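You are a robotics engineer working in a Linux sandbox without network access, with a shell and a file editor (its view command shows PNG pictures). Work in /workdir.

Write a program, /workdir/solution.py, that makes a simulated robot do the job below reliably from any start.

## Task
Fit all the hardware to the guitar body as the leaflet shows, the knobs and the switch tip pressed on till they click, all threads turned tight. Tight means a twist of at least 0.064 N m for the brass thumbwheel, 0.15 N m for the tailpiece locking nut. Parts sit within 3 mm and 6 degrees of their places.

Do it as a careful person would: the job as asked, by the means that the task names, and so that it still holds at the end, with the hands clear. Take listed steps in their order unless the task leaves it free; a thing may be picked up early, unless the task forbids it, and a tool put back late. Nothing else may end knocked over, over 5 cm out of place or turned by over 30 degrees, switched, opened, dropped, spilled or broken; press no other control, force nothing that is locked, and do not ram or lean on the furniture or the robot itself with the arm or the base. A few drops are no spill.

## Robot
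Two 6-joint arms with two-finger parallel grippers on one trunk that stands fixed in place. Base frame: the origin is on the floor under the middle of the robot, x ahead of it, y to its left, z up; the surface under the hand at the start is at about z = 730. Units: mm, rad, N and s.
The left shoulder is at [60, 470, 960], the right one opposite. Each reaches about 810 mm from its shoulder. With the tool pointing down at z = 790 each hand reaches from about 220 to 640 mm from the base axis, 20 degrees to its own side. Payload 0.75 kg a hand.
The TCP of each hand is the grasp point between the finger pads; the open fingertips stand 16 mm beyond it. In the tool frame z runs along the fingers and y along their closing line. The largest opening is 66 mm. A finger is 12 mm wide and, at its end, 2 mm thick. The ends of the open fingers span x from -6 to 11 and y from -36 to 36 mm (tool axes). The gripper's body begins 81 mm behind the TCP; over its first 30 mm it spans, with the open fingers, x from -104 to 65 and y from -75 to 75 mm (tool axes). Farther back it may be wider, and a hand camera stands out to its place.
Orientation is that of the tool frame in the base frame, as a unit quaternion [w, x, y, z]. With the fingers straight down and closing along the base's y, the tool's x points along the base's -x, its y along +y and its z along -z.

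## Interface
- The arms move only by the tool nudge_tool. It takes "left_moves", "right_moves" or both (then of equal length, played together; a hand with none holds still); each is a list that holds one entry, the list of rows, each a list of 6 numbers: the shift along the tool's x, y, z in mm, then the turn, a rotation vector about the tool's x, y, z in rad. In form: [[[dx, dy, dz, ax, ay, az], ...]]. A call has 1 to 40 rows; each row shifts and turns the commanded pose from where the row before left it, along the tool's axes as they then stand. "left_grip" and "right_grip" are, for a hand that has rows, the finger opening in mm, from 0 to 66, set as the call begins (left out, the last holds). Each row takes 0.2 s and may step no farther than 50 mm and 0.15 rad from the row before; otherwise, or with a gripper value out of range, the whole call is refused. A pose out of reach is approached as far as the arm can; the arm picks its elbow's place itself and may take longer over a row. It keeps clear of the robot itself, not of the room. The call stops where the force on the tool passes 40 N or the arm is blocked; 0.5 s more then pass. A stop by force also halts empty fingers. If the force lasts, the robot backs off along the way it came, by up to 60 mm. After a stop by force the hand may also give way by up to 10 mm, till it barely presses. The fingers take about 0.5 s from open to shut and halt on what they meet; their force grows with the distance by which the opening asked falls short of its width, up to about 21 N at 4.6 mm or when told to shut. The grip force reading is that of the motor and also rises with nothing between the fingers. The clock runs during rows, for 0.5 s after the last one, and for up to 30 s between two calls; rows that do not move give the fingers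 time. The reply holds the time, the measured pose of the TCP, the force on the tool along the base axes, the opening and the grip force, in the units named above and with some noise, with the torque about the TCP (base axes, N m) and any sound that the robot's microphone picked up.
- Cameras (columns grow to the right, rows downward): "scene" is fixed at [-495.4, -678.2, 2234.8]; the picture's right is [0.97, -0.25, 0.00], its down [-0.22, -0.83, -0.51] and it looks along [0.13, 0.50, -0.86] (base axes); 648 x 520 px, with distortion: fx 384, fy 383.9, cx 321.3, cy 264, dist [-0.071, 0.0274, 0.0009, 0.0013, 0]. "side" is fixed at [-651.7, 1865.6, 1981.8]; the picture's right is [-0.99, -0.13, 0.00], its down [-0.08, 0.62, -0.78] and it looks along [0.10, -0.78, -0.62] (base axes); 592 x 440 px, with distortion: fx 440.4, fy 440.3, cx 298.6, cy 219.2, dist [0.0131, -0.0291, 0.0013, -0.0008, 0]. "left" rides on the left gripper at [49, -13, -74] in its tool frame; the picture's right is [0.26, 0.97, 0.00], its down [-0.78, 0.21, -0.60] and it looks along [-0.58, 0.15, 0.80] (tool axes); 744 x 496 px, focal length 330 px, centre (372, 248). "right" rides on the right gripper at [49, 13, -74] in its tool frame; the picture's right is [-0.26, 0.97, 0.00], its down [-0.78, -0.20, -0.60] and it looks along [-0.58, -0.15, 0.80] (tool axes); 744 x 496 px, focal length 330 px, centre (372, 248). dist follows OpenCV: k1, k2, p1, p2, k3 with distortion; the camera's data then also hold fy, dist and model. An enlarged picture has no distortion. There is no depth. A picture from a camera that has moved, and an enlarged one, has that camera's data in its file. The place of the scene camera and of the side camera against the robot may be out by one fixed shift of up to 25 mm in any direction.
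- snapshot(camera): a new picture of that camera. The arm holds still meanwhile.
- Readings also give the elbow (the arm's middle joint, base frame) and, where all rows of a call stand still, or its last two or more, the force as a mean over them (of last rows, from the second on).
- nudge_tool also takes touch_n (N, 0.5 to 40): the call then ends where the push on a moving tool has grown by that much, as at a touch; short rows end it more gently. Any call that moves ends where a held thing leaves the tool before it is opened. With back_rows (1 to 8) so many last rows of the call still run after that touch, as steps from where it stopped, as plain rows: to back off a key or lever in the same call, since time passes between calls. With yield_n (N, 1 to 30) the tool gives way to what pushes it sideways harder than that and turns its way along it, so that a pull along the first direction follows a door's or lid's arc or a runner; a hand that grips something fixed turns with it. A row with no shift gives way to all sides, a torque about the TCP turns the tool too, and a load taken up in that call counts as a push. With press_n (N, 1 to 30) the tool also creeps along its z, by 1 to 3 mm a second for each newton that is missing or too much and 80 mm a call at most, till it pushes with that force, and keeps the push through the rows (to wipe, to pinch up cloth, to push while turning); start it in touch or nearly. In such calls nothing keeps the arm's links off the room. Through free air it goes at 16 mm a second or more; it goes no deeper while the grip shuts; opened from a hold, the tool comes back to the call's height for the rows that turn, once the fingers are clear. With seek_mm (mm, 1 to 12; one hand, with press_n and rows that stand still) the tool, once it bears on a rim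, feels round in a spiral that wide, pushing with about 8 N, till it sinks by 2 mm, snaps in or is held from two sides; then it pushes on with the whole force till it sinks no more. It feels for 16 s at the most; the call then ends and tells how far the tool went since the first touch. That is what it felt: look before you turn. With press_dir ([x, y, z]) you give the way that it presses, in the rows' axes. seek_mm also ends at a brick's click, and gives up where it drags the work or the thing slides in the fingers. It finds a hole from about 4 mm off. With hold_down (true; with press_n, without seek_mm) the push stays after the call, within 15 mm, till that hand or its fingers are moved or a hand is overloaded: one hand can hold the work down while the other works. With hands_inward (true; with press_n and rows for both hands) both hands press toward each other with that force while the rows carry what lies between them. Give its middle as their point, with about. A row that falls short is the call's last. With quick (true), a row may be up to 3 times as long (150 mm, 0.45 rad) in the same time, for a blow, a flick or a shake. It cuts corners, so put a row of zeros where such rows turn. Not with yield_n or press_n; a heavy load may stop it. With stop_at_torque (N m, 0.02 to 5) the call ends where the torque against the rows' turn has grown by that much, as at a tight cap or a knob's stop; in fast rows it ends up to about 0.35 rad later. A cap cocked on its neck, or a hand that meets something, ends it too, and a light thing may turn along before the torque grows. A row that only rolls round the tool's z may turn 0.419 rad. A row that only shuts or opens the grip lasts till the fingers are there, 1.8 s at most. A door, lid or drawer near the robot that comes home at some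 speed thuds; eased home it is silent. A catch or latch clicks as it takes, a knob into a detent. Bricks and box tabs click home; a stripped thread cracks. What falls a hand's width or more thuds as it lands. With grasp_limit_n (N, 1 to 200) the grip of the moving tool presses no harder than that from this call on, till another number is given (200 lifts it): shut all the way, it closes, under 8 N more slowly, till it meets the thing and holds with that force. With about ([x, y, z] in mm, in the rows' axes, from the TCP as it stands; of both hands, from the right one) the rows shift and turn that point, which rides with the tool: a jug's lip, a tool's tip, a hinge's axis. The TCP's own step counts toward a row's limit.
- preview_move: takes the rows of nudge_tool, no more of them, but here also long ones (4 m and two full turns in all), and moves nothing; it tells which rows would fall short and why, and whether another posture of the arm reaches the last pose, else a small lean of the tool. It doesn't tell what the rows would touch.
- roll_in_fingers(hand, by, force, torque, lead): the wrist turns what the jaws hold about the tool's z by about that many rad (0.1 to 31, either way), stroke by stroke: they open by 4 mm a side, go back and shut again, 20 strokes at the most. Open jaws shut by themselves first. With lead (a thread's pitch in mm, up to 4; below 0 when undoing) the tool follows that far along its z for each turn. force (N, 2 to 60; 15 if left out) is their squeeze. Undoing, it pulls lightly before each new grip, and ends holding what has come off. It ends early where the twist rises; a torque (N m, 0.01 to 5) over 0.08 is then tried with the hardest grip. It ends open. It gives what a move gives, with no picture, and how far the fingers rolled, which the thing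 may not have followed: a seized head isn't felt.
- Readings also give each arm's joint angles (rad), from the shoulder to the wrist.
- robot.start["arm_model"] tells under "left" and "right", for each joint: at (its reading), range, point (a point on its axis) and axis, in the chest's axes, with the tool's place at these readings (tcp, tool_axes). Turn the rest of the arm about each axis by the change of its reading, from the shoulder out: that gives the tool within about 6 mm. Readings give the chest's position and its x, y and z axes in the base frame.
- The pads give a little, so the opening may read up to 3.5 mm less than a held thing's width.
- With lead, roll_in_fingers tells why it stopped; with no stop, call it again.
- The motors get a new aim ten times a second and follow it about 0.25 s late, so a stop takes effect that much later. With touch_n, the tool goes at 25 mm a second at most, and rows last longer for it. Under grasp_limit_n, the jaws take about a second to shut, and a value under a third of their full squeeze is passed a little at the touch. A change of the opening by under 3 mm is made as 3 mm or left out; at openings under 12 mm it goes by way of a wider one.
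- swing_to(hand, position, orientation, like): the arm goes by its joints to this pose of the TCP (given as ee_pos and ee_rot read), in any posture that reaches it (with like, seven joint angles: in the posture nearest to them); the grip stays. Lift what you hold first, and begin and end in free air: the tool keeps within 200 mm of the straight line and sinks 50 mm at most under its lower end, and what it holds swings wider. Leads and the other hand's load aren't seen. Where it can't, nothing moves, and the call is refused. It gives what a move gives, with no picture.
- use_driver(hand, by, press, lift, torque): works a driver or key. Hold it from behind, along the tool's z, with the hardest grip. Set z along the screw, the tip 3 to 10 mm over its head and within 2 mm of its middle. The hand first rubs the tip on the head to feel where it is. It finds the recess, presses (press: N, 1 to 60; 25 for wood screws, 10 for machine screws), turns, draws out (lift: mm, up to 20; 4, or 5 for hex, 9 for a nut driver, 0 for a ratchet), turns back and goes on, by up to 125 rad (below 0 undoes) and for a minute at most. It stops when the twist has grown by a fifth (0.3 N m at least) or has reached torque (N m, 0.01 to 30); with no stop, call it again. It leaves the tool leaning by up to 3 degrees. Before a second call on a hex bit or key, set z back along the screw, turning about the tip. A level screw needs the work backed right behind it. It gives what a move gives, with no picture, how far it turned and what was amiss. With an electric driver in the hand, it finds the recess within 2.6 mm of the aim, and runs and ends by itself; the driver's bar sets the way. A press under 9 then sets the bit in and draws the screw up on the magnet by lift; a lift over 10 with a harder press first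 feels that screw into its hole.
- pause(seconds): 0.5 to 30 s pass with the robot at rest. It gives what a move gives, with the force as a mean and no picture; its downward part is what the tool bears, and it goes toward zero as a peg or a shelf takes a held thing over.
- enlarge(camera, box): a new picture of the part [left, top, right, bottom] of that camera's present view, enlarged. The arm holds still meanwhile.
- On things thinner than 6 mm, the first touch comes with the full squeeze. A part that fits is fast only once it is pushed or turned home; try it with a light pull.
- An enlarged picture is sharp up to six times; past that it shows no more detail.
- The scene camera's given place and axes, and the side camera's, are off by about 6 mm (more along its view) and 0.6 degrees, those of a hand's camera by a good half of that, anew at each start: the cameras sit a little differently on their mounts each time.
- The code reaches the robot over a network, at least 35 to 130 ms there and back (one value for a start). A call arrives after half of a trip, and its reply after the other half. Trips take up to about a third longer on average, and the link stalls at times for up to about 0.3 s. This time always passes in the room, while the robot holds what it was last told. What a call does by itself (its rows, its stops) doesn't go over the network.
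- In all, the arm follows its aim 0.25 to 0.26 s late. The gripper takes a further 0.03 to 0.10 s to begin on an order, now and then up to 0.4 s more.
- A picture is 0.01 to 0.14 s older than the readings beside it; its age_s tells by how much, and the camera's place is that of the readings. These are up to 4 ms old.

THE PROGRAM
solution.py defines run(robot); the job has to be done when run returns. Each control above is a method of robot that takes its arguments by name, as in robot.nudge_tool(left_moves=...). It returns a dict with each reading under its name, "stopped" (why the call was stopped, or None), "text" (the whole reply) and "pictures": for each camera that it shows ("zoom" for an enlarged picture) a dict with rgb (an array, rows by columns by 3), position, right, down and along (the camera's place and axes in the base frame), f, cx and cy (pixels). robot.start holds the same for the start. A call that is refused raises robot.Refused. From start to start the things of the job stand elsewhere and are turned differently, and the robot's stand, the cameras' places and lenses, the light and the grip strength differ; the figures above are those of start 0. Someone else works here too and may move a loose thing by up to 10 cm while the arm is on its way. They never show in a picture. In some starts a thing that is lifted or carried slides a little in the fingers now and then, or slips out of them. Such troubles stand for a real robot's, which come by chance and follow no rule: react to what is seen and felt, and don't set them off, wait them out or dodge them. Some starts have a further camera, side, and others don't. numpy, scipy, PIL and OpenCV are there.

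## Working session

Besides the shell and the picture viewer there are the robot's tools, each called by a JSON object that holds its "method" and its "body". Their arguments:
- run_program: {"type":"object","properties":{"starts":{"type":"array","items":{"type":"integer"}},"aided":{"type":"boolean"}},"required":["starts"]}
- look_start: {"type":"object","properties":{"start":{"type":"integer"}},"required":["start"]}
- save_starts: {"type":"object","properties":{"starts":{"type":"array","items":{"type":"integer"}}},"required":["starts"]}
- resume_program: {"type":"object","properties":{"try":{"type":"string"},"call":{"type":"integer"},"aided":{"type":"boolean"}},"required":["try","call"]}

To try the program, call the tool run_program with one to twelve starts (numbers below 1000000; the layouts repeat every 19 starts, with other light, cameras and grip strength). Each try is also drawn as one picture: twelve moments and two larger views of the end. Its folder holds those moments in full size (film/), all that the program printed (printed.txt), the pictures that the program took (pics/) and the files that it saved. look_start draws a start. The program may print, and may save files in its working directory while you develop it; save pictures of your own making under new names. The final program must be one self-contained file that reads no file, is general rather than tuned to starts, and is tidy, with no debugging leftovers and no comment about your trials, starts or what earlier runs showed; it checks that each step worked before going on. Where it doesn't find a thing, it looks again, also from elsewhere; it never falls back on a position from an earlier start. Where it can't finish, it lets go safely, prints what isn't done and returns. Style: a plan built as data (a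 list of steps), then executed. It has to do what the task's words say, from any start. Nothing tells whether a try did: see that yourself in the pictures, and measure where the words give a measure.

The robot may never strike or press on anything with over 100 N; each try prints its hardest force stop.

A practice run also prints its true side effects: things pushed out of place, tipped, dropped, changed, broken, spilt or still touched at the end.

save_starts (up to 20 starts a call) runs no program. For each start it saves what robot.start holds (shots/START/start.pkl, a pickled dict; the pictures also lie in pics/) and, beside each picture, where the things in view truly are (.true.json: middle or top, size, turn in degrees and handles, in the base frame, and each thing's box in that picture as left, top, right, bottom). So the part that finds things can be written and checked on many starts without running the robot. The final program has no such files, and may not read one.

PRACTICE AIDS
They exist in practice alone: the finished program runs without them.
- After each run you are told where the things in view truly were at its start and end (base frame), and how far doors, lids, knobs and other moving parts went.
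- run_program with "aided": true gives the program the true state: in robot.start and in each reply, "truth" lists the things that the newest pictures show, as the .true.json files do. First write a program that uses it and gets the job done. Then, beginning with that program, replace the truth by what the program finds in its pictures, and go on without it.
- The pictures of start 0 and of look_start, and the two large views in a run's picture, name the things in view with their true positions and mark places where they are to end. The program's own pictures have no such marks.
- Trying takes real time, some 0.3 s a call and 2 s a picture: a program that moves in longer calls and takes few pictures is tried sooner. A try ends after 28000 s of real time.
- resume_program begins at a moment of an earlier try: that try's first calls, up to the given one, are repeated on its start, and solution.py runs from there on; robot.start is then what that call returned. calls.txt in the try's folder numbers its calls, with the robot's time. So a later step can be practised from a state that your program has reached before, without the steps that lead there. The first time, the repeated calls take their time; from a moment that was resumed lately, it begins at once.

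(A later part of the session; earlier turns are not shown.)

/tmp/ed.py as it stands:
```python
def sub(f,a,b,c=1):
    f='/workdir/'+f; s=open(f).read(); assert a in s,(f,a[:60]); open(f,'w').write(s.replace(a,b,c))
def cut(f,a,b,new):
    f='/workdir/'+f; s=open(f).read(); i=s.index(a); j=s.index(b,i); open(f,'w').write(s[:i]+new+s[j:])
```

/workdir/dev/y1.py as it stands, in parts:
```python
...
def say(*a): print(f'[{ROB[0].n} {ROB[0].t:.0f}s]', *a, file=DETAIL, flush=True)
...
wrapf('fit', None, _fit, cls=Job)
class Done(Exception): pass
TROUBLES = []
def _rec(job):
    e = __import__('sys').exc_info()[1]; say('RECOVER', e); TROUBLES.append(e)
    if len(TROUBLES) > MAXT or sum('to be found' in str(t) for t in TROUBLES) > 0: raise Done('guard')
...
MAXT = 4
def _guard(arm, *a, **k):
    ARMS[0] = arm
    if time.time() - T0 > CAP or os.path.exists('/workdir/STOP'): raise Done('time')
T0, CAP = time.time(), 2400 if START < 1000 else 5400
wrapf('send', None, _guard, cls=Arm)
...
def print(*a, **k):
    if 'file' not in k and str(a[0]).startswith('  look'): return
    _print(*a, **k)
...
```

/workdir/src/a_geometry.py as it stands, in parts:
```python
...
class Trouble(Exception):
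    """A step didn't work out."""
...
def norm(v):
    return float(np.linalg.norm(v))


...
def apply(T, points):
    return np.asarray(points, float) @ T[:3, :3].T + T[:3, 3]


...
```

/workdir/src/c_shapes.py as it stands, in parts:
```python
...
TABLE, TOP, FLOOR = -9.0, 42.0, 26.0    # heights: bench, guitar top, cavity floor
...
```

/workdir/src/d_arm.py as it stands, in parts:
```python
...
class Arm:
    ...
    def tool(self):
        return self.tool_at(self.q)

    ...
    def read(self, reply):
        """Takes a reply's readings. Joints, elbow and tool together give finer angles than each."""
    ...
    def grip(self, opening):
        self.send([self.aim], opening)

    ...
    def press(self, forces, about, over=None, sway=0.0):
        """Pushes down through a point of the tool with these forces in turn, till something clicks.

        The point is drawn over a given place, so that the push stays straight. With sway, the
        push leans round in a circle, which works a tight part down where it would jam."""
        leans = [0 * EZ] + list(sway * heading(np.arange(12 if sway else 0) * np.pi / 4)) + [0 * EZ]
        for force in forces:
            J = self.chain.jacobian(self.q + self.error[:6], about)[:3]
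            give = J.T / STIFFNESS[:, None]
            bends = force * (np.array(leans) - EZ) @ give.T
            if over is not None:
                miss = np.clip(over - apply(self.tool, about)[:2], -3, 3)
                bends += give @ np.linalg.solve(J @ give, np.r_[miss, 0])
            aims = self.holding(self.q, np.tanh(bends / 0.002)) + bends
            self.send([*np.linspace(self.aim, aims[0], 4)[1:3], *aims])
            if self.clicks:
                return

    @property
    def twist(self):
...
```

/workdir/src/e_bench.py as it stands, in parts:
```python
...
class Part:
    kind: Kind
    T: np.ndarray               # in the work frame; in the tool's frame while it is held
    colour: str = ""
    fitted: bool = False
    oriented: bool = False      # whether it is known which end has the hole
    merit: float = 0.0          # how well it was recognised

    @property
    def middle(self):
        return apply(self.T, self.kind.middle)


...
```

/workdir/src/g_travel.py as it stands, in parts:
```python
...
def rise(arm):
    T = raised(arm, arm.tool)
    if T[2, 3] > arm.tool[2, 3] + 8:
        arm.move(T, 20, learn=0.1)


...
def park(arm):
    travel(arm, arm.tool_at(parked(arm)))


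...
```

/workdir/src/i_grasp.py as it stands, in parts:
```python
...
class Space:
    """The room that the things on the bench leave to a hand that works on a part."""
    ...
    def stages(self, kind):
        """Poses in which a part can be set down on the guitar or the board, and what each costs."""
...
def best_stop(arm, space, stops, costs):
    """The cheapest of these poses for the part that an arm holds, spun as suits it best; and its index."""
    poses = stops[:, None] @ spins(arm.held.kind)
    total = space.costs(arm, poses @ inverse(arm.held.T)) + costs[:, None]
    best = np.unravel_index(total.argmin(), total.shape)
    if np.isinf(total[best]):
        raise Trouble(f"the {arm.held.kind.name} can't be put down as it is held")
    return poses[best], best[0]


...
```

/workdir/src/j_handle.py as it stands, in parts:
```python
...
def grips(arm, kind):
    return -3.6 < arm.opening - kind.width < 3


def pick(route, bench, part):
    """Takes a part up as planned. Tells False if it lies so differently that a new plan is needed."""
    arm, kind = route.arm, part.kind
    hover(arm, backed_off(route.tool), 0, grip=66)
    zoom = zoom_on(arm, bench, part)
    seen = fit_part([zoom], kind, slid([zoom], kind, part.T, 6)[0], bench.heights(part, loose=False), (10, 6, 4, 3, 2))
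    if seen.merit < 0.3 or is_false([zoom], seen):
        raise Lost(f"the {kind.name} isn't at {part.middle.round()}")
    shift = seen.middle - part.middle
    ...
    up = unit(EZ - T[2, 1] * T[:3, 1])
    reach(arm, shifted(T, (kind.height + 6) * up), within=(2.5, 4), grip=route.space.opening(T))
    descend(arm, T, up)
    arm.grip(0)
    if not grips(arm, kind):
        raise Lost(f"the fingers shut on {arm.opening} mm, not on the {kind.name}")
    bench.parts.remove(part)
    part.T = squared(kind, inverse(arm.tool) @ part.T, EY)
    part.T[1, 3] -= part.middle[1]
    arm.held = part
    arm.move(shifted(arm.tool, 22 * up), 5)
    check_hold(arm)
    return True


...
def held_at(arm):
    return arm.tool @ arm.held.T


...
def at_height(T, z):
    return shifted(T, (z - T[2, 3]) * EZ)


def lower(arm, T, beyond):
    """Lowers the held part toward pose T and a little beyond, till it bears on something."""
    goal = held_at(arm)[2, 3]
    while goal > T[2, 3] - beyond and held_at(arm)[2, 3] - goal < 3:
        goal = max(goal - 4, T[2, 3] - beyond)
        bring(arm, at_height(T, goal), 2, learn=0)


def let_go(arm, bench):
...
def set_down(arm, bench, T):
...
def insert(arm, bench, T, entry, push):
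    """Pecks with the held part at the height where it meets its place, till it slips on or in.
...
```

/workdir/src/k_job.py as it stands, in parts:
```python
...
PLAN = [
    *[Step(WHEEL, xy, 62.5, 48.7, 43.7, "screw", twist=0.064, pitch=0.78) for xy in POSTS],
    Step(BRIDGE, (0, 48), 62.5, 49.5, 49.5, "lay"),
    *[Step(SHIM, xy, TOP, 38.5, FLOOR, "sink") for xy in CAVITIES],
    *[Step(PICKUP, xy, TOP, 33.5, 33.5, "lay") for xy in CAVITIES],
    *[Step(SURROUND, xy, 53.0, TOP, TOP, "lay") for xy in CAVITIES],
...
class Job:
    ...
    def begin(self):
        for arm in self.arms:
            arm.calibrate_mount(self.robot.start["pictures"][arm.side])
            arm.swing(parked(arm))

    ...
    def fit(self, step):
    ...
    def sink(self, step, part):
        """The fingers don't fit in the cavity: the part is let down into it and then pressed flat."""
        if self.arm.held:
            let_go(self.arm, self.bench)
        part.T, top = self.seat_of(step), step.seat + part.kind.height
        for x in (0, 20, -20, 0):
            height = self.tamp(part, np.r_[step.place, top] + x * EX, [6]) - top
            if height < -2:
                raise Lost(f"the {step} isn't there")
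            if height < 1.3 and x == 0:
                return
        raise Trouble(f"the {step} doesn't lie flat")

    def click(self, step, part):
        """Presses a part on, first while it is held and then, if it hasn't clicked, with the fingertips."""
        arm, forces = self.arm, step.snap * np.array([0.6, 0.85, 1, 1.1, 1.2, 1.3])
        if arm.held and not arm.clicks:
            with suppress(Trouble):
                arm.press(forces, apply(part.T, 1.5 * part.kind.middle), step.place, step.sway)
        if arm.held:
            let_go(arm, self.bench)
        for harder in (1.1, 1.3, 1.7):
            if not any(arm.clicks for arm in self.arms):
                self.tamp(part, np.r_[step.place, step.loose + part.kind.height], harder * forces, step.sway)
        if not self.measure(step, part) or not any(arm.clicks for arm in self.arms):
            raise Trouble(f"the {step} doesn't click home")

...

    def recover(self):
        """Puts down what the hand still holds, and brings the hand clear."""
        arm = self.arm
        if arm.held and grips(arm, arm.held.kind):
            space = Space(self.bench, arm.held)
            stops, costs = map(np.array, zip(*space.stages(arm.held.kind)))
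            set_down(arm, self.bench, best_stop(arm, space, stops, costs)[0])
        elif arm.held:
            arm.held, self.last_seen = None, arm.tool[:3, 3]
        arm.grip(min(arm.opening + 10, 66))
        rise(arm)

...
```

```bash
cd /workdir; python3 - <<'EOF'
import sys; sys.path.insert(0,'/tmp')
from ed import *
sub('src/d_arm.py', '''            if self.clicks:
                return

    @property''', '''            if self.clicks or sway and norm(over - apply(self.tool, about)[:2]) > 3:
                return

    @property''')
sub('src/d_arm.py', '''The point is drawn over a given place, so that the push stays straight. With sway, the
        push leans round in a circle, which works a tight part down where it would jam."""''',
'''The point is drawn over a given place, so that the push stays straight. With sway, the push
        leans round in a circle, which works a tight part down; it ends where the point strays."""''')
sub('src/e_bench.py', '''    merit: float = 0.0          # how well it was recognised
''', '''    merit: float = 0.0          # how well it was recognised
    origin: np.ndarray = None   # its pose where it was last taken up
''')
sub('src/j_handle.py', '''    part.T[1, 3] -= part.middle[1]
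    arm.held = part
''', '''    part.T[1, 3] -= part.middle[1]
    arm.held, part.origin = part, arm.tool @ part.T
''')
sub('src/i_grasp.py', '''    """The cheapest of these poses for the part that an arm holds, spun as suits it best; and its index."""''',
'''    """The cheapest of these poses for the part that an arm holds, spun as suits it best; and its index.

    Where none will do as the part is held, it goes back to where it came from."""''')
sub('src/i_grasp.py', '''    if np.isinf(total[best]):
        raise Trouble(f"the {arm.held.kind.name} can't be put down as it is held")
    return poses[best], best[0]
''', '''    return (arm.held.origin, None) if np.isinf(total[best]) else (poses[best], best[0])
''')
sub('src/k_job.py', 'if height < 1.3 and x == 0:', 'if height < 2.5 and x == 0:')
sub('src/k_job.py', 'for harder in (1.1, 1.3, 1.7):', 'for harder in (1.1, 1.1, 1.3, 1.3, 1.7):')
s=open('src/k_job.py').read(); i=s.index('    def recover(self):')
s=s[:i]+'''    def put_away(self, arm):
        """Puts down what a hand holds: on a free place, else where it came from, else where it is."""
        with suppress(Trouble):
            space = Space(self.bench, arm.held)
            stops, costs = map(np.array, zip((arm.held.origin, 1), *space.stages(arm.held.kind)))
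            set_down(arm, self.bench, best_stop(arm, space, stops, costs)[0])
        if holds_on(arm):
            with suppress(Trouble):
                set_down(arm, self.bench, arm.held.origin)
        if holds_on(arm):
            with suppress(Trouble):
                lower(arm, at_height(held_at(arm), TABLE), 0)
            let_go(arm, self.bench)

    def recover(self):
        """Empties the hand and brings it clear."""
        arm = self.arm
        if holds_on(arm):
            self.put_away(arm)
        if arm.held:
            arm.held, self.last_seen = None, arm.tool[:3, 3]
        arm.grip(min(arm.opening + 10, 66))
        rise(arm)

    def attempt(self, step):
        """Tries a step till it is done, some times at the most. Tells whether it is."""
        for arm in self.arms:
            arm.clicks = 0
        for _ in range(6):
            try:
                self.fit(step)
                return True
            except Exception as trouble:
                print(f"{step}: {trouble}")
            with suppress(Exception):
                self.recover()
        return False

    def work(self):
        self.begin()
        while self.left_to_do and self.attempt(self.left_to_do[0]):
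            self.left_to_do.pop(0)
        for _ in range(3):
            with suppress(Trouble):
                return park(self.arm)


def run(robot):
    job = Job(robot, PLAN)
    try:
        job.work()
    finally:
        for step in job.left_to_do:
            print("not done:", step)
'''
open('src/k_job.py','w').write(s)
sub('src/j_handle.py', '''def pick(route, bench, part):''', '''def holds_on(arm):
    return arm.held is not None and grips(arm, arm.held.kind)


def pick(route, bench, part):''')

s=open('dev/y1.py').read()
s=s.replace("class Done(Exception): pass","class Done(BaseException): pass")
i=s.index("def _rec(job):"); j=s.index("def _guard")
s=s[:i]+'''_fit0 = Job.fit
def _fit3(job, step):
    try: return _fit0(job, step)
    except Exception as e:
        say('RECOVER', e if isinstance(e, Trouble) else traceback.format_exc(limit=-3)); TROUBLES.append((step, e)); raise
Job.fit = _fit3
_recover0 = Job.recover
def _recover(job):
    try: _recover0(job)
    except Exception: say('RECOVER FAILED', traceback.format_exc(limit=-2)); raise
    step, e = TROUBLES[-1]
    if sum(s is step for s, _ in TROUBLES) >= MAXT or 'to be found' in str(e): raise Skip
Job.recover = _recover
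class Skip(BaseException): pass
GROUPS = [(0,1,2), (3,5,7), (4,6,8), (9,10,11), (12,), (13,), (14,), (15,), (16,)]
_attempt0 = Job.attempt
def _attempt(job, step):
    try: return _attempt0(job, step)
    except Skip:
        g = [PLAN[k] for g in GROUPS for k in g if any(PLAN[n] is step for n in g)]
        job.left_to_do[1:] = [s for s in job.left_to_do[1:] if not any(s is x for x in g)]
        print('SKIPPED', step); say('SKIPPED', step); return True
Job.attempt = _attempt
MAXT = 4
'''+s[j:]
s=s.replace("2400 if START < 1000 else 5400","2400 if START < 1000 else 6300")
open('dev/y1.py','w').write(s)
EOF
dev/build.sh y1.py
```

```text
2260 solution.py
```

{"method": "run_program", "body": {"starts": [1007,1008,1009,1010,1012,1013,1014,1017,1020,1024], "aided": true}}

```text
start 1007: the program ran to its end; ended at 2588 s after 1436 calls; force stops 0; side effects: none; picture: runs/032_start1007/film.png
truly, at the start (base frame, mm): maple pickup shim middle [339.0, -308.0, 743.0], turned -90.0 degrees; nickel pickup middle [440.0, -308.0, 749.0], turned -90.0 degrees; pickup surround middle [550.0, -308.0, 750.0], turned -90.0 degrees; maple pickup shim middle [329.0, -369.0, 743.0], turned -70.0 degrees; nickel pickup middle [458.0, -469.0, 740.0], turned -104.0 degrees; pickup surround middle [550.0, -384.0, 750.0], turned -90.0 degrees; six-saddle bridge middle [532.0, 240.0, 752.0], turned 0.0 degrees; tailpiece bar middle [578.0, 240.0, 754.0], turned 0.0 degrees; brass thumbwheel middle [482.0, 290.0, 749.0], turned 90.0 degrees; tailpiece locking nut middle [430.0, 278.0, 745.0], turned 90.0 degrees; brass thumbwheel middle [482.0, 238.0, 749.0], turned 90.0 degrees; tailpiece locking nut middle [430.0, 226.0, 745.0], turned 90.0 degrees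; white volume knob middle [315.0, 327.0, 743.0], turned -38.0 degrees; white volume knob middle [424.0, 183.0, 746.0], turned 122.0 degrees; black tone knob middle [365.0, 243.0, 746.0], turned 148.0 degrees; black tone knob middle [283.0, 210.0, 746.0], turned -105.0 degrees
truly, at the end (base frame, mm): maple pickup shim middle [448.0, -48.0, 769.0], turned 90.0 degrees; nickel pickup middle [449.0, -48.0, 783.0], turned 91.0 degrees; pickup surround middle [449.0, -47.0, 785.0], turned -89.0 degrees; maple pickup shim middle [450.0, -138.0, 769.0], turned -90.0 degrees; nickel pickup middle [450.0, -138.0, 783.0], turned 91.0 degrees; pickup surround middle [450.0, -137.0, 785.0], turned -89.0 degrees; six-saddle bridge middle [448.0, 0.0, 795.0], turned 90.0 degrees; tailpiece bar middle [447.0, 53.0, 792.0], turned 91.0 degrees; brass thumbwheel middle [484.0, 0.0, 786.0], turned 139.0 degrees; tailpiece locking nut middle [488.0, 54.0, 802.0], turned 115.0 degrees; brass thumbwheel middle [410.0, -1.0, 786.0], turned 43.0 degrees; tailpiece locking nut middle [406.0, 53.0, 802.0], turned -177.0 degrees; white volume knob middle [321.0, 22.0, 791.0], turned -131.0 degrees; white volume knob middle [355.0, -18.0, 791.0], turned 133.0 degrees; black tone knob middle [338.0, 92.0, 791.0], turned 150.0 degrees; black tone knob middle [436.0, 107.0, 793.0], turned 131.0 degrees
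pickup at (0, 0): the pickup isn't at [  -9. -258.   10.]
black knob at (-88, 96): the knob isn't at [-13. 155.  54.]
black knob at (-88, 96): no part is to be seen at [-11. 155.  54.]
black knob at (-88, 96): no part is to be seen at [-11. 156.  54.]
black knob at (-88, 96): no part is to be seen at [-11. 156.  54.]
SKIPPED black knob at (-88, 96)
black knob at (-108, 142): the black knob at (-108, 142) doesn't click home
black knob at (-108, 142): the black knob at (-108, 142) doesn't click home
black knob at (-108, 142): the black knob at (-108, 142) doesn't click home
black knob at (-108, 142): the black knob at (-108, 142) doesn't click home
SKIPPED black knob at (-108, 142)
switch tip at (88, -134): the switch tip isn't at [-44. 366.   6.]
switch tip at (88, -134): the switch tip isn't at [-42. 365.   6.]
switch tip at (88, -134): the switch tip isn't at [-42. 365.   6.]
switch tip at (88, -134): the switch tip isn't at [-42. 365.   6.]
SKIPPED switch tip at (88, -134)
left: []
rss 292 calls 1436 pics 254 t 2588.5 real 3479 cpu 255

start 1008: the program ran to its end; ended at 2676 s after 1336 calls; force stops 0; side effects: none; picture: runs/032_start1008/film.png
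truly, at the start (base frame, mm): maple pickup shim middle [339.0, -208.0, 743.0], turned -90.0 degrees; nickel pickup middle [451.0, -226.0, 749.0], turned 95.0 degrees; pickup surround middle [550.0, -208.0, 750.0], turned -90.0 degrees; maple pickup shim middle [293.0, -288.0, 743.0], turned -62.0 degrees; nickel pickup middle [438.0, -310.0, 749.0], turned -170.0 degrees; pickup surround middle [550.0, -284.0, 750.0], turned -90.0 degrees; six-saddle bridge middle [532.0, 340.0, 752.0], turned 0.0 degrees; tailpiece bar middle [578.0, 340.0, 754.0], turned 0.0 degrees; brass thumbwheel middle [482.0, 390.0, 749.0], turned 90.0 degrees; tailpiece locking nut middle [430.0, 419.0, 745.0], turned -149.0 degrees; brass thumbwheel middle [482.0, 338.0, 749.0], turned 90.0 degrees; tailpiece locking nut middle [430.0, 326.0, 745.0], turned 90.0 degrees; white volume knob middle [382.0, 401.0, 746.0], turned -45.0 degrees; black tone knob middle [491.0, 438.0, 737.0], turned -24.0 degrees; sunburst guitar body middle [449.0, 50.0, 771.0], turned -90.0 degrees; teal job board middle [444.0, 50.0, 740.0], turned -90.0 degrees
truly, at the end (base frame, mm): maple pickup shim middle [449.0, 50.0, 769.0], turned 90.0 degrees; nickel pickup middle [450.0, 51.0, 783.0], turned -90.0 degrees; pickup surround middle [450.0, 51.0, 785.0], turned -90.0 degrees; maple pickup shim middle [450.0, -39.0, 769.0], turned 90.0 degrees; nickel pickup middle [450.0, -39.0, 783.0], turned -90.0 degrees; pickup surround middle [450.0, -39.0, 785.0], turned -90.0 degrees; six-saddle bridge middle [492.0, 278.0, 746.0], turned 124.0 degrees; tailpiece bar middle [450.0, 152.0, 792.0], turned -90.0 degrees; brass thumbwheel middle [486.0, 98.0, 786.0], turned -108.0 degrees; white volume knob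 middle [323.0, 122.0, 791.0], turned 44.0 degrees; white volume knob middle [357.0, 82.0, 791.0], turned 172.0 degrees; black tone knob middle [361.0, 146.0, 791.0], turned -169.0 degrees; black tone knob middle [341.0, 192.0, 791.0], turned -88.0 degrees; switch tip middle [537.0, -84.0, 795.0], turned -110.0 degrees; yellow power plug middle [543.0, -499.0, 736.0], turned 92.0 degrees; white power plug middle [582.0, -464.0, 736.0], turned 91.0 degrees
bridge at (0, 48): the left arm was stopped: stopped in row 8 (left hand): the held thing left the tool; the commanded pose is now the measured one
bridge at (0, 48): no bridge is to be found
SKIPPED bridge at (0, 48)
left: []
rss 291 calls 1336 pics 252 t 2676.0 real 3226 cpu 375

start 1009: the program ran to its end; ended at 2481 s after 1416 calls; force stops 0; side effects: none; picture: runs/032_start1009/film.png
truly, at the start (base frame, mm): maple pickup shim middle [389.0, -258.0, 743.0], turned -90.0 degrees; nickel pickup middle [490.0, -258.0, 749.0], turned -90.0 degrees; pickup surround middle [600.0, -258.0, 750.0], turned -90.0 degrees; maple pickup shim middle [321.0, -371.0, 740.0], turned 0.0 degrees; nickel pickup middle [508.0, -362.0, 749.0], turned -147.0 degrees; pickup surround middle [600.0, -334.0, 750.0], turned -90.0 degrees; six-saddle bridge middle [582.0, 290.0, 752.0], turned 0.0 degrees; tailpiece bar middle [628.0, 290.0, 754.0], turned 0.0 degrees; brass thumbwheel middle [532.0, 340.0, 749.0], turned 90.0 degrees; tailpiece locking nut middle [480.0, 328.0, 745.0], turned 90.0 degrees; brass thumbwheel middle [532.0, 288.0, 749.0], turned 90.0 degrees; tailpiece locking nut middle [480.0, 276.0, 745.0], turned 90.0 degrees; white volume knob middle [418.0, 381.0, 742.0],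 turned 102.0 degrees; white volume knob middle [437.0, 330.0, 746.0], turned -62.0 degrees; black tone knob middle [373.0, 250.0, 746.0], turned -141.0 degrees; black tone knob middle [425.0, 230.0, 746.0], turned -85.0 degrees
truly, at the end (base frame, mm): maple pickup shim middle [497.0, 1.0, 769.0], turned 90.0 degrees; nickel pickup middle [499.0, 1.0, 783.0], turned 90.0 degrees; pickup surround middle [499.0, 1.0, 785.0], turned -90.0 degrees; maple pickup shim middle [500.0, -88.0, 769.0], turned 90.0 degrees; nickel pickup middle [500.0, -88.0, 783.0], turned 90.0 degrees; pickup surround middle [500.0, -89.0, 785.0], turned -89.0 degrees; six-saddle bridge middle [498.0, 49.0, 795.0], turned 90.0 degrees; tailpiece bar middle [498.0, 102.0, 792.0], turned 90.0 degrees; brass thumbwheel middle [535.0, 49.0, 786.0], turned 168.0 degrees; white volume knob middle [372.0, 72.0, 791.0], turned -165.0 degrees; white volume knob middle [406.0, 32.0, 791.0], turned -127.0 degrees; black tone knob middle [390.0, 142.0, 791.0], turned -40.0 degrees; black tone knob middle [410.0, 96.0, 791.0], turned 91.0 degrees; switch tip middle [587.0, -133.0, 795.0], turned -85.0 degrees; yellow power plug middle [593.0, -549.0, 736.0], turned 92.0 degrees; white power plug middle [632.0, -514.0, 736.0], turned 91.0 degrees
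truly, parts that move: mailer left front ear turns from 90 (shut) to 0 (open) degrees: -0 at the start, -0 to -0 on the way, -0 at the end; mailer front wall turns from 90 (shut) to 0 (open) degrees: 0 at the start, 0 to 0 on the way, 0 at the end; mailer right front ear turns from 90 (shut) to 0 (open) degrees: -0 at the start, -0 to -0 on the way, -0 at the end
pickup at (0, 0): the pickup isn't at [  -9. -258.   10.]
locking nut at (41, 102): the left arm can't reach there
locking nut at (41, 102): the fingers don't get down
left: []
rss 253 calls 1416 pics 198 t 2481.4 real 3377 cpu 115

start 1010: the program ran to its end; ended at 3052 s after 1712 calls; force stops 0; side effects: none; picture: runs/032_start1010/film.png
truly, at the start (base frame, mm): maple pickup shim middle [419.0, -261.0, 743.0], turned 122.0 degrees; nickel pickup middle [540.0, -258.0, 749.0], turned -90.0 degrees; pickup surround middle [650.0, -258.0, 750.0], turned -90.0 degrees; maple pickup shim middle [428.0, -351.0, 743.0], turned -32.0 degrees; nickel pickup middle [540.0, -334.0, 749.0], turned -90.0 degrees; pickup surround middle [650.0, -334.0, 750.0], turned -90.0 degrees; six-saddle bridge middle [632.0, 290.0, 752.0], turned 0.0 degrees; tailpiece bar middle [678.0, 290.0, 754.0], turned 0.0 degrees; brass thumbwheel middle [582.0, 340.0, 749.0], turned 90.0 degrees; tailpiece locking nut middle [530.0, 328.0, 745.0], turned 90.0 degrees; brass thumbwheel middle [582.0, 288.0, 749.0], turned 90.0 degrees; tailpiece locking nut middle [530.0, 276.0, 745.0], turned 90.0 degrees; white volume knob middle [369.0, 193.0, 742.0], turned -102.0 degrees; white volume knob middle [420.0, 255.0, 746.0], turned -18.0 degrees; black tone knob middle [472.0, 234.0, 746.0], turned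 132.0 degrees; black tone knob middle [487.0, 388.0, 737.0], turned 178.0 degrees
truly, at the end (base frame, mm): maple pickup shim middle [548.0, 3.0, 769.0], turned -89.0 degrees; nickel pickup middle [546.0, 2.0, 783.0], turned -89.0 degrees; pickup surround middle [545.0, 3.0, 785.0], turned -89.0 degrees; maple pickup shim middle [549.0, -86.0, 769.0], turned 91.0 degrees; nickel pickup middle [548.0, -87.0, 783.0], turned -89.0 degrees; pickup surround middle [548.0, -87.0, 785.0], turned -89.0 degrees; six-saddle bridge middle [546.0, 51.0, 795.0], turned 91.0 degrees; tailpiece bar middle [546.0, 104.0, 792.0], turned 91.0 degrees; brass thumbwheel middle [509.0, 50.0, 786.0], turned 12.0 degrees; tailpiece locking nut middle [504.0, 104.0, 802.0], turned 121.0 degrees; white volume knob middle [454.0, 34.0, 791.0], turned -27.0 degrees; white volume knob middle [420.0, 73.0, 791.0], turned -13.0 degrees; black tone knob middle [458.0, 98.0, 791.0], turned 127.0 degrees; black tone knob middle [437.0, 143.0, 791.0], turned 70.0 degrees; switch tip middle [636.0, -130.0, 795.0], turned -4.0 degrees
truly, parts that move: mailer left front ear turns from 90 (shut) to 0 (open) degrees: -0 at the start, -0 to -0 on the way, -0 at the end; mailer front wall turns from 90 (shut) to 0 (open) degrees: 0 at the start, 0 to 0 on the way, 0 at the end; mailer right front ear turns from 90 (shut) to 0 (open) degrees: -0 at the start, -0 to -0 on the way, -0 at the end
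locking nut at (41, 102): the fingers don't get down
black knob at (-108, 142): the black knob at (-108, 142) doesn't click home
black knob at (-108, 142): the knob isn't at [-110.  140.   55.]
black knob at (-108, 142): the left hand can't look at [199.  84.  -3.]
black knob at (-108, 142): the right hand can't look at [200. -63.  -0.]
SKIPPED black knob at (-108, 142)
left: []
rss 297 calls 1712 pics 296 t 3052.4 real 3915 cpu 252

start 1012: the program ran to its end; ended at 2462 s after 1448 calls; force stops 0; side effects: none; picture: runs/032_start1012/film.png
truly, at the start (base frame, mm): maple pickup shim middle [389.0, -308.0, 743.0], turned -90.0 degrees; nickel pickup middle [490.0, -308.0, 749.0], turned -90.0 degrees; pickup surround middle [600.0, -308.0, 750.0], turned -90.0 degrees; maple pickup shim middle [339.0, -414.0, 743.0], turned 78.0 degrees; nickel pickup middle [628.0, -453.0, 740.0], turned -93.0 degrees; pickup surround middle [600.0, -384.0, 750.0], turned -90.0 degrees; six-saddle bridge middle [582.0, 240.0, 752.0], turned 0.0 degrees; tailpiece bar middle [628.0, 240.0, 754.0], turned 0.0 degrees; brass thumbwheel middle [532.0, 290.0, 749.0], turned 90.0 degrees; tailpiece locking nut middle [484.0, 335.0, 739.0], turned -1.0 degrees; brass thumbwheel middle [532.0, 238.0, 749.0], turned 90.0 degrees; tailpiece locking nut middle [480.0, 226.0, 745.0], turned 90.0 degrees; white volume knob middle [331.0, 310.0, 746.0], turned -176.0 degrees; white volume knob middle [403.0, 286.0, 746.0], turned 119.0 degrees; black tone knob middle [414.0, 336.0, 737.0], turned -79.0 degrees; black tone knob middle [334.0, 218.0, 746.0], turned 56.0 degrees
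truly, at the end (base frame, mm): maple pickup shim middle [499.0, -48.0, 769.0], turned 90.0 degrees; nickel pickup middle [499.0, -48.0, 783.0], turned 90.0 degrees; pickup surround middle [500.0, -47.0, 785.0], turned -90.0 degrees; maple pickup shim middle [499.0, -138.0, 769.0], turned -90.0 degrees; nickel pickup middle [498.0, -138.0, 783.0], turned -90.0 degrees; pickup surround middle [498.0, -138.0, 785.0], turned -90.0 degrees; six-saddle bridge middle [498.0, -1.0, 795.0], turned 90.0 degrees; tailpiece bar middle [498.0, 53.0, 792.0], turned 90.0 degrees; brass thumbwheel middle [461.0, -1.0, 786.0], turned 140.0 degrees; white volume knob middle [372.0, 23.0, 791.0], turned -92.0 degrees; white volume knob middle [406.0, -17.0, 791.0], turned 15.0 degrees; black tone knob middle [390.0, 93.0, 791.0], turned -134.0 degrees; black tone knob middle [410.0, 47.0, 791.0], turned 74.0 degrees; switch tip middle [586.0, -183.0, 796.0], turned 20.0 degrees; yellow power plug middle [593.0, -599.0, 736.0], turned 92.0 degrees
truly, parts that move: mailer front wall turns from 90 (shut) to 0 (open) degrees: 0 at the start, 0 to 0 on the way, 0 at the end
thumbwheel at (37, 48): the left arm can't reach there
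shim at (0, -90): the right arm was stopped: stopped in row 11 (right hand): the held thing left the tool; the commanded pose is now the measured one
locking nut at (41, 102): the fingers don't get down
switch tip at (88, -134): the switch tip at (88, -134) doesn't click home
switch tip at (88, -134): the switch tip at (88, -134) doesn't click home
switch tip at (88, -134): the switch tip at (88, -134) doesn't click home
switch tip at (88, -134): the switch tip at (88, -134) doesn't click home
SKIPPED switch tip at (88, -134)
left: []
rss 231 calls 1448 pics 199 t 2462.0 real 3124 cpu 101

start 1013: the program ran to its end; ended at 2240 s after 1284 calls; force stops 0; side effects: none; picture: runs/032_start1013/film.png
truly, at the start (base frame, mm): maple pickup shim middle [358.0, -273.0, 743.0], turned 16.0 degrees; nickel pickup middle [453.0, -260.0, 749.0], turned -63.0 degrees; pickup surround middle [550.0, -258.0, 750.0], turned -90.0 degrees; maple pickup shim middle [351.0, -361.0, 743.0], turned -126.0 degrees; nickel pickup middle [451.0, -388.0, 745.0], turned 88.0 degrees; pickup surround middle [550.0, -334.0, 750.0], turned -90.0 degrees; six-saddle bridge middle [532.0, 290.0, 752.0], turned 0.0 degrees; tailpiece bar middle [578.0, 290.0, 754.0], turned 0.0 degrees; brass thumbwheel middle [482.0, 340.0, 749.0], turned 90.0 degrees; tailpiece locking nut middle [443.0, 332.0, 745.0], turned -150.0 degrees; brass thumbwheel middle [482.0, 288.0, 749.0], turned 90.0 degrees; tailpiece locking nut middle [430.0, 276.0, 745.0], turned 90.0 degrees; white volume knob middle [302.0, 340.0, 746.0], turned 71.0 degrees; black tone knob middle [480.0, 388.0, 737.0], turned 93.0 degrees; black tone knob middle [373.0, 388.0, 737.0], turned 63.0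 degrees; sunburst guitar body middle [449.0, 0.0, 771.0], turned -90.0 degrees
truly, at the end (base frame, mm): maple pickup shim middle [449.0, 2.0, 769.0], turned 90.0 degrees; nickel pickup middle [449.0, 3.0, 783.0], turned 90.0 degrees; pickup surround middle [450.0, 3.0, 785.0], turned -90.0 degrees; nickel pickup middle [448.0, -87.0, 783.0], turned -90.0 degrees; pickup surround middle [448.0, -88.0, 785.0], turned -90.0 degrees; six-saddle bridge middle [449.0, 49.0, 795.0], turned 90.0 degrees; tailpiece bar middle [449.0, 103.0, 792.0], turned -90.0 degrees; brass thumbwheel middle [485.0, 50.0, 786.0], turned 158.0 degrees; tailpiece locking nut middle [489.0, 104.0, 802.0], turned -10.0 degrees; brass thumbwheel middle [411.0, 50.0, 786.0], turned 169.0 degrees; tailpiece locking nut middle [407.0, 104.0, 802.0], turned -109.0 degrees; white volume knob middle [322.0, 73.0, 791.0], turned 93.0 degrees; black tone knob middle [340.0, 143.0, 791.0], turned -154.0 degrees; black tone knob middle [360.0, 97.0, 791.0], turned 125.0 degrees; switch tip middle [536.0, -132.0, 795.0], turned 162.0 degrees; yellow power plug middle [543.0, -549.0, 736.0], turned 92.0 degrees
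thumbwheel at (-37, 48): the thumbwheel at (-37, 48) stops short of its seat
thumbwheel at (37, 48): the fingers don't get down
left: []
rss 234 calls 1284 pics 179 t 2239.6 real 2795 cpu 87

start 1014: the program ran to its end; ended at 2360 s after 1314 calls; force stops 0; side effects: none; picture: runs/032_start1014/film.png
truly, at the start (base frame, mm): maple pickup shim middle [451.0, -140.0, 743.0], turned 79.0 degrees; nickel pickup middle [461.0, -302.0, 740.0], turned -82.0 degrees; pickup surround middle [550.0, -158.0, 750.0], turned -90.0 degrees; maple pickup shim middle [339.0, -188.0, 743.0], turned 170.0 degrees; nickel pickup middle [440.0, -234.0, 749.0], turned -90.0 degrees; pickup surround middle [550.0, -234.0, 750.0], turned -90.0 degrees; six-saddle bridge middle [532.0, 390.0, 752.0], turned 0.0 degrees; tailpiece bar middle [578.0, 390.0, 754.0], turned 0.0 degrees; brass thumbwheel middle [482.0, 440.0, 749.0], turned 90.0 degrees; tailpiece locking nut middle [440.0, 486.0, 739.0], turned 2.0 degrees; brass thumbwheel middle [482.0, 388.0, 749.0], turned 90.0 degrees; tailpiece locking nut middle [430.0, 405.0, 745.0], turned 69.0 degrees; white volume knob middle [371.0, 336.0, 746.0], turned -138.0 degrees; white volume knob middle [285.0, 399.0, 746.0], turned 143.0 degrees; black tone knob middle [270.0, 154.0, 742.0], turned -17.0 degrees; black tone knob middle [317.0, 329.0, 746.0], turned 69.0 degrees
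truly, at the end (base frame, mm): maple pickup shim middle [450.0, 98.0, 769.0], turned 90.0 degrees; nickel pickup middle [450.0, 11.0, 783.0], turned 90.0 degrees; pickup surround middle [448.0, 99.0, 785.0], turned 90.0 degrees; maple pickup shim middle [450.0, 10.0, 769.0], turned -90.0 degrees; nickel pickup middle [449.0, 100.0, 783.0], turned -90.0 degrees; pickup surround middle [450.0, 11.0, 785.0], turned -90.0 degrees; six-saddle bridge middle [449.0, 148.0, 795.0], turned -91.0 degrees; tailpiece bar middle [450.0, 201.0, 792.0], turned -90.0 degrees; tailpiece locking nut middle [490.0, 202.0, 802.0], turned 164.0 degrees; white volume knob middle [357.0, 132.0, 791.0], turned -138.0 degrees; white volume knob middle [323.0, 171.0, 791.0], turned 106.0 degrees; black tone knob middle [361.0, 196.0, 791.0], turned -8.0 degrees; black tone knob middle [341.0, 242.0, 791.0], turned 71.0 degrees; switch tip middle [537.0, -34.0, 795.0], turned -135.0 degrees; yellow power plug middle [543.0, -449.0, 736.0], turned 92.0 degrees; white power plug middle [582.0, -414.0, 736.0], turned 91.0 degrees
shim at (0, 0): the left arm was stopped: stopped in row 33 (left hand): the held thing left the tool; the commanded pose is now the measured one
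tailpiece at (0, 102): the left arm was stopped: stopped in row 7 (left hand): the held thing left the tool; the commanded pose is now the measured one
left: []
rss 247 calls 1314 pics 208 t 2359.8 real 3113 cpu 131

start 1017: the program ran to its end; ended at 2646 s after 1412 calls; force stops 0; side effects: none; picture: runs/032_start1017/film.png
truly, at the start (base frame, mm): maple pickup shim middle [339.0, -208.0, 743.0], turned -90.0 degrees; nickel pickup middle [440.0, -208.0, 749.0], turned -90.0 degrees; pickup surround middle [550.0, -208.0, 750.0], turned -90.0 degrees; maple pickup shim middle [307.0, -315.0, 743.0], turned 167.0 degrees; nickel pickup middle [445.0, -354.0, 740.0], turned 110.0 degrees; pickup surround middle [550.0, -284.0, 750.0], turned -90.0 degrees; six-saddle bridge middle [532.0, 340.0, 752.0], turned 0.0 degrees; tailpiece bar middle [578.0, 340.0, 754.0], turned 0.0 degrees; brass thumbwheel middle [482.0, 390.0, 749.0], turned 90.0 degrees; tailpiece locking nut middle [427.0, 429.0, 740.0], turned 158.0 degrees; brass thumbwheel middle [482.0, 338.0, 749.0], turned 90.0 degrees; tailpiece locking nut middle [430.0, 326.0, 745.0], turned 90.0 degrees; white volume knob middle [346.0, 435.0, 737.0], turned -161.0 degrees; white volume knob middle [265.0, 167.0, 737.0], turned -151.0 degrees; black tone knob middle [280.0, 295.0, 746.0], turned 138.0 degrees; black tone knob middle [267.0, 439.0, 737.0], turned -175.0 degrees
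truly, at the end (base frame, mm): maple pickup shim middle [449.0, 49.0, 769.0], turned 91.0 degrees; nickel pickup middle [449.0, 51.0, 783.0], turned -90.0 degrees; pickup surround middle [450.0, 51.0, 785.0], turned 90.0 degrees; maple pickup shim middle [449.0, -39.0, 769.0], turned -90.0 degrees; nickel pickup middle [450.0, -39.0, 783.0], turned -90.0 degrees; pickup surround middle [450.0, -38.0, 785.0], turned -90.0 degrees; six-saddle bridge middle [449.0, 98.0, 795.0], turned -90.0 degrees; tailpiece bar middle [448.0, 152.0, 792.0], turned -90.0 degrees; white volume knob middle [323.0, 122.0, 791.0], turned -86.0 degrees; white volume knob middle [357.0, 82.0, 791.0], turned -160.0 degrees; black tone knob middle [361.0, 146.0, 791.0], turned 107.0 degrees; black tone knob middle [341.0, 192.0, 791.0], turned -166.0 degrees; switch tip middle [537.0, -84.0, 795.0], turned 176.0 degrees; yellow power plug middle [543.0, -499.0, 736.0], turned 92.0 degrees; white power plug middle [582.0, -464.0, 736.0], turned 91.0 degrees; black power plug middle [621.0, -494.0, 736.0], turned 91.0 degrees
shim at (0, 0): the left arm was stopped: stopped in row 37 (left hand): the held thing left the tool; the commanded pose is now the measured one
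shim at (0, -90): the right arm was stopped: stopped in row 16 (right hand): the held thing left the tool; the commanded pose is now the measured one
shim at (0, -90): the right arm was stopped: stopped in row 7 (right hand): the held thing left the tool; the commanded pose is now the measured one
left: []
rss 274 calls 1412 pics 260 t 2646.2 real 3309 cpu 279

start 1020: the program ran to its end; ended at 2535 s after 1442 calls; force stops 0; side effects: none; picture: runs/032_start1020/film.png
truly, at the start (base frame, mm): maple pickup shim middle [389.0, -158.0, 743.0], turned -90.0 degrees; nickel pickup middle [490.0, -158.0, 749.0], turned -90.0 degrees; pickup surround middle [600.0, -158.0, 750.0], turned -90.0 degrees; maple pickup shim middle [341.0, -241.0, 743.0], turned 149.0 degrees; nickel pickup middle [487.0, -277.0, 747.0], turned 83.0 degrees; pickup surround middle [600.0, -234.0, 750.0], turned -90.0 degrees; six-saddle bridge middle [582.0, 390.0, 752.0], turned 0.0 degrees; tailpiece bar middle [628.0, 390.0, 754.0], turned 0.0 degrees; brass thumbwheel middle [532.0, 440.0, 749.0], turned 90.0 degrees; tailpiece locking nut middle [480.0, 428.0, 745.0], turned 90.0 degrees; brass thumbwheel middle [532.0, 388.0, 749.0], turned 90.0 degrees; tailpiece locking nut middle [480.0, 464.0, 745.0], turned -137.0 degrees; white volume knob middle [376.0, 357.0, 746.0], turned -47.0 degrees; white volume knob middle [311.0, 394.0, 737.0], turned 24.0 degrees; black tone knob middle [312.0, 289.0, 737.0], turned 37.0 degrees; black tone knob middle [371.0, 435.0, 746.0], turned -112.0 degrees
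truly, at the end (base frame, mm): maple pickup shim middle [499.0, 100.0, 769.0], turned 90.0 degrees; nickel pickup middle [499.0, 99.0, 783.0], turned 91.0 degrees; pickup surround middle [500.0, 99.0, 785.0], turned 91.0 degrees; maple pickup shim middle [500.0, 11.0, 769.0], turned -90.0 degrees; nickel pickup middle [498.0, 9.0, 783.0], turned -90.0 degrees; pickup surround middle [497.0, 9.0, 785.0], turned -90.0 degrees; six-saddle bridge middle [498.0, 149.0, 795.0], turned 90.0 degrees; tailpiece bar middle [499.0, 202.0, 792.0], turned -90.0 degrees; tailpiece locking nut middle [457.0, 202.0, 802.0], turned 57.0 degrees; tailpiece locking nut middle [539.0, 202.0, 802.0], turned -99.0 degrees; white volume knob middle [406.0, 132.0, 791.0], turned -46.0 degrees; white volume knob middle [372.0, 172.0, 791.0], turned 41.0 degrees; black tone knob middle [410.0, 196.0, 791.0], turned 54.0 degrees; black tone knob middle [390.0, 242.0, 791.0], turned -112.0 degrees; switch tip middle [587.0, -34.0, 795.0], turned -79.0 degrees; yellow power plug middle [593.0, -449.0, 736.0], turned 92.0 degrees
switch tip at (88, -134): the right arm can't reach there
switch tip at (88, -134): the switch tip at (88, -134) doesn't click home
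left: []
rss 235 calls 1442 pics 227 t 2534.7 real 3353 cpu 102

start 1024: the program ran to its end; ended at 2757 s after 1542 calls; force stops 0; side effects: none; picture: runs/032_start1024/film.png
truly, at the start (base frame, mm): maple pickup shim middle [439.0, -158.0, 743.0], turned -90.0 degrees; nickel pickup middle [540.0, -158.0, 749.0], turned -90.0 degrees; pickup surround middle [650.0, -158.0, 750.0], turned -90.0 degrees; maple pickup shim middle [392.0, -286.0, 740.0], turned -52.0 degrees; nickel pickup middle [562.0, -304.0, 740.0], turned 66.0 degrees; pickup surround middle [650.0, -234.0, 750.0], turned -90.0 degrees; six-saddle bridge middle [632.0, 390.0, 752.0], turned 0.0 degrees; tailpiece bar middle [678.0, 390.0, 754.0], turned 0.0 degrees; brass thumbwheel middle [582.0, 440.0, 749.0], turned 90.0 degrees; tailpiece locking nut middle [530.0, 428.0, 745.0], turned 90.0 degrees; brass thumbwheel middle [582.0, 388.0, 749.0], turned 90.0 degrees; tailpiece locking nut middle [546.0, 367.0, 745.0], turned 175.0 degrees; white volume knob middle [476.0, 365.0, 746.0], turned -14.0 degrees; white volume knob middle [365.0, 330.0, 737.0], turned -77.0 degrees; black tone knob middle [423.0, 351.0, 746.0], turned 156.0 degrees; black tone knob middle [370.0, 422.0, 742.0], turned 176.0 degrees
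truly, at the end (base frame, mm): maple pickup shim middle [547.0, 103.0, 769.0], turned 91.0 degrees; nickel pickup middle [547.0, 103.0, 783.0], turned 90.0 degrees; pickup surround middle [547.0, 104.0, 785.0], turned 90.0 degrees; maple pickup shim middle [548.0, 12.0, 769.0], turned 91.0 degrees; nickel pickup middle [548.0, 13.0, 783.0], turned 90.0 degrees; pickup surround middle [549.0, 13.0, 785.0], turned -90.0 degrees; six-saddle bridge middle [547.0, 151.0, 795.0], turned 90.0 degrees; tailpiece bar middle [547.0, 204.0, 792.0], turned 90.0 degrees; white volume knob middle [421.0, 173.0, 791.0], turned 6.0 degrees; white volume knob middle [455.0, 133.0, 791.0], turned -67.0 degrees; black tone knob middle [458.0, 197.0, 791.0], turned 137.0 degrees; black tone knob middle [438.0, 243.0, 791.0], turned -158.0 degrees; switch tip middle [649.0, -26.0, 789.0], turned 93.0 degrees; yellow power plug middle [643.0, -449.0, 736.0], turned 92.0 degrees; sunburst guitar body middle [547.0, 102.0, 771.0], turned -90.0 degrees
truly, parts that move: mailer left front ear turns from 90 (shut) to 0 (open) degrees: -0 at the start, -0 to -0 on the way, -0 at the end; mailer front wall turns from 90 (shut) to 0 (open) degrees: 0 at the start, 0 to 0 on the way, 0 at the end; mailer right front ear turns from 90 (shut) to 0 (open) degrees: -0 at the start, -0 to -0 on the way, -0 at the end
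thumbwheel at (37, 48): the fingers meet something on their way down
locking nut at (-41, 102): the locking nut isn't at [ -3. 267.   6.]
locking nut at (41, 102): the fingers meet something on their way down
locking nut at (41, 102): the fingers meet something on their way down
locking nut at (41, 102): the left arm was stopped: stopped in row 3 (left hand): the held thing left the tool; the commanded pose is now the measured one
switch tip at (88, -134): the switch tip isn't at [-61. 367.   6.]
switch tip at (88, -134): the right arm can't reach there
switch tip at (88, -134): the switch tip at (88, -134) isn't to be seen there
switch tip at (88, -134): the right hand can't look at [ 101. -128.   49.]
SKIPPED switch tip at (88, -134)
left: []
rss 303 calls 1542 pics 234 t 2757.2 real 3522 cpu 186
```

```bash
cd /workdir
grep -v "  look" runs/032_start1007/detail.txt | awk '/STEP black knob at \(-88/{f=1} f' | grep -v "bring" | head -62 | cut -c1-170
```

```text
[1203 2033s] STEP black knob at (-88, 96)
[1203 2033s]  PICK knob [-165.6, 260.0, 8.0] left tilt -4 cost 2.1
[1208 2040s]   seen knob [-165.9, 259.5, 7.8] [-0.0, 0.01, 1.0] merit 0.75 p 166
[1208 2040s]  PICK knob [-165.9, 259.5, 7.8] left tilt 45 cost 7.9
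[1213 2062s]   seen knob [-165.5, 260.1, 7.1] [-0.01, -0.02, -1.0] merit 0.81 p 168
[1216 2066s]   reach [1.1, -2.0, -0.8] n 3
[1222 2073s]   reach [1.9, -2.0, -0.2] n 4
[1225 2076s]   hold [-4.8, 0.6, -0.5] [0.9, 0.4, -0.9] sup 0.74 w 22.8 p 169 [-165.7, 255.8, 37.9] T[-164.0, 259.0, 24.0] t2
[1225 2076s]  STAGE [-8.6, 160.5, 54.0] [-0.77, -0.64, 0.0] tilt -45
[1230 2088s]   hold [0.2, -0.0, -0.2] [-0.0, 0.2, 0.0] sup 0.70 w 22.8 p 171 [-6.1, 158.6, 68.8] T[-11.0, 156.0, 66.0] t93
[1236 2098s]  PICK knob [-12.9, 155.4, 54.0] left tilt 45 cost 3.8
[1241 2104s]   seen knob [-12.5, 155.9, 53.9] [-0.74, -0.67, 0.0] merit 0.45 p 173
[1241 2104s] RECOVER the knob isn't at [-13. 155.  54.]
[1242 2105s] STEP black knob at (-88, 96)
[1250 2122s]  SEARCH [('knob', [-11.0, 156.0, 55.0], 0.59)] missing []
[1257 2163s]   identify [-11.0, 156.1, 55.2] -> black knob [-10.8, 155.9, 54.0] [0.77, 0.64, 0.0] 0.62 [0.6, 0.0]
[1265 2182s]   identify [-10.8, 155.9, 54.0] -> black knob [-11.0, 155.5, 53.5] [0.76, 0.65, 0.0] 0.60 [0.57, 0.0]
[1265 2182s] RECOVER no part is to be seen at [-11. 155.  54.]
[1266 2184s] STEP black knob at (-88, 96)
[1273 2201s]  SEARCH [('knob', [-11.0, 156.0, 52.0], 0.75)] missing []
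[1280 2235s]   identify [-10.5, 156.2, 51.6] -> black knob [-10.7, 155.9, 54.1] [0.77, 0.64, -0.0] 0.62 [0.55, 0.0]
[1288 2255s]   identify [-10.7, 155.9, 54.1] -> black knob [-11.1, 155.8, 53.9] [0.77, 0.63, 0.0] 0.58 [0.55, -0.01]
[1288 2255s] RECOVER no part is to be seen at [-11. 156.  54.]
[1289 2257s] STEP black knob at (-88, 96)
[1296 2274s]  SEARCH [('knob', [-11.0, 156.0, 52.0], 0.74)] missing []
[1303 2306s]   identify [-10.7, 155.8, 52.1] -> black knob [-10.8, 155.9, 54.1] [0.77, 0.64, -0.0] 0.63 [0.56, 0.0]
[1311 2326s]   identify [-10.8, 155.9, 54.1] -> black knob [-10.9, 155.6, 53.6] [0.76, 0.65, 0.0] 0.55 [0.55, -0.01]
[1311 2326s] RECOVER no part is to be seen at [-11. 156.  54.]
[1312 2327s] SKIPPED black knob at (-88, 96)
[1312 2327s] STEP black knob at (-108, 142)
[1312 2327s]  PICK knob [-83.8, 292.9, 7.8] left tilt -5 cost 2.1
[1316 2336s]   seen knob [-83.6, 292.5, 7.8] [0.0, 0.0, 1.0] merit 0.79 p 209
[1317 2337s]   reach [0.9, -0.4, -2.4] n 1
[1320 2341s]   reach [1.0, -0.5, 0.4] n 1
[1323 2344s]   hold [-0.4, 0.3, -0.2] [-0.5, 0.0, -0.0] sup 0.82 w 23.1 p 210 [-82.1, 292.3, 21.0] T[-83.0, 293.0, 20.0] t0
[1323 2344s]  INSERT tilt -5
[1328 2349s]   hold [0.3, 0.1, -0.2] [-0.3, 0.7, -0.0] sup 0.84 w 23.1 p 212 [-108.2, 141.2, 64.8] T[-110.0, 143.0, 62.0] t1
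[1336 2358s]   hold [-0.1, 0.0, 0.0] [-0.1, -0.2, -0.0] sup 0.80 w 23.1 p 214 [-106.3, 141.7, 61.5] T[-108.0, 144.0, 58.0] t2
[1344 2366s]   hold [0.3, -0.1, -0.1] [0.1, 1.4, 0.0] sup 0.81 w 23.1 p 216 [-107.0, 139.8, 64.2] T[-109.0, 142.0, 60.0] t1
[1351 2375s]   hold [-0.0, -0.1, 0.5] [0.4, 1.5, 0.0] sup 0.82 w 23.1 p 217 [-108.0, 140.3, 50.0] T[-110.0, 142.0, 46.0] t1
[1353 2378s]    HEARD : snap
[1353 2378s]    press 8.4 [-108.0, 140.8, 59.0] F [2.0, -4.0, 14.0] CLICK T[-111.0, 142.0, 45.0] t1
[1359 2384s]   measure [-0.9, -1.4, 3.0] [1.7, -0.9, -0.0] sup 0.61 False p 219 T[-111.0, 142.0, 45.0] t0
[1359 2384s] RECOVER the black knob at (-108, 142) doesn't click home
[1360 2385s] STEP black knob at (-108, 142)
[1363 2385s]   measure [-1.0, -1.4, 2.9] [1.7, -0.8, -0.0] sup 0.64 False p 221 T[-111.0, 142.0, 45.0] t0
[1363 2385s] RECOVER the black knob at (-108, 142) doesn't click home
[1364 2386s] STEP black knob at (-108, 142)
[1367 2387s]   measure [-1.1, -1.5, 3.0] [1.1, -0.4, -0.0] sup 0.68 False p 223 T[-111.0, 142.0, 45.0] t0
[1367 2387s] RECOVER the black knob at (-108, 142) doesn't click home
[1368 2388s] STEP black knob at (-108, 142)
[1371 2389s]   measure [-1.0, -1.4, 2.8] [1.7, -0.9, -0.0] sup 0.61 False p 225 T[-111.0, 142.0, 45.0] t0
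[1371 2389s] RECOVER the black knob at (-108, 142) doesn't click home
[1372 2390s] SKIPPED black knob at (-108, 142)
[1372 2390s] STEP switch tip at (88, -134)
[1372 2390s]  PICK switch tip [-44.0, 366.0, 5.9] left tilt 53 cost 6.1
[1376 2416s]   seen switch tip [-39.9, 363.9, 6.5] [0.46, 0.89, 0.01] merit 0.79 p 227
[1376 2416s] RECOVER the switch tip isn't at [-44. 366.   6.]
[1378 2418s] STEP switch tip at (88, -134)
[1384 2429s]  SEARCH [('h tip', [-41.0, 362.0, 5.0], 0.6)] missing []
[1391 2451s]   identify [-41.4, 361.8, 5.5] ->  switch tip [-42.0, 365.2, 5.7] [0.46, 0.89, 0.02] 0.74 [0.18, -0.0]
[1391 2451s]  PICK switch tip [-42.0, 365.2, 5.7] left tilt 54 cost 6.1
```

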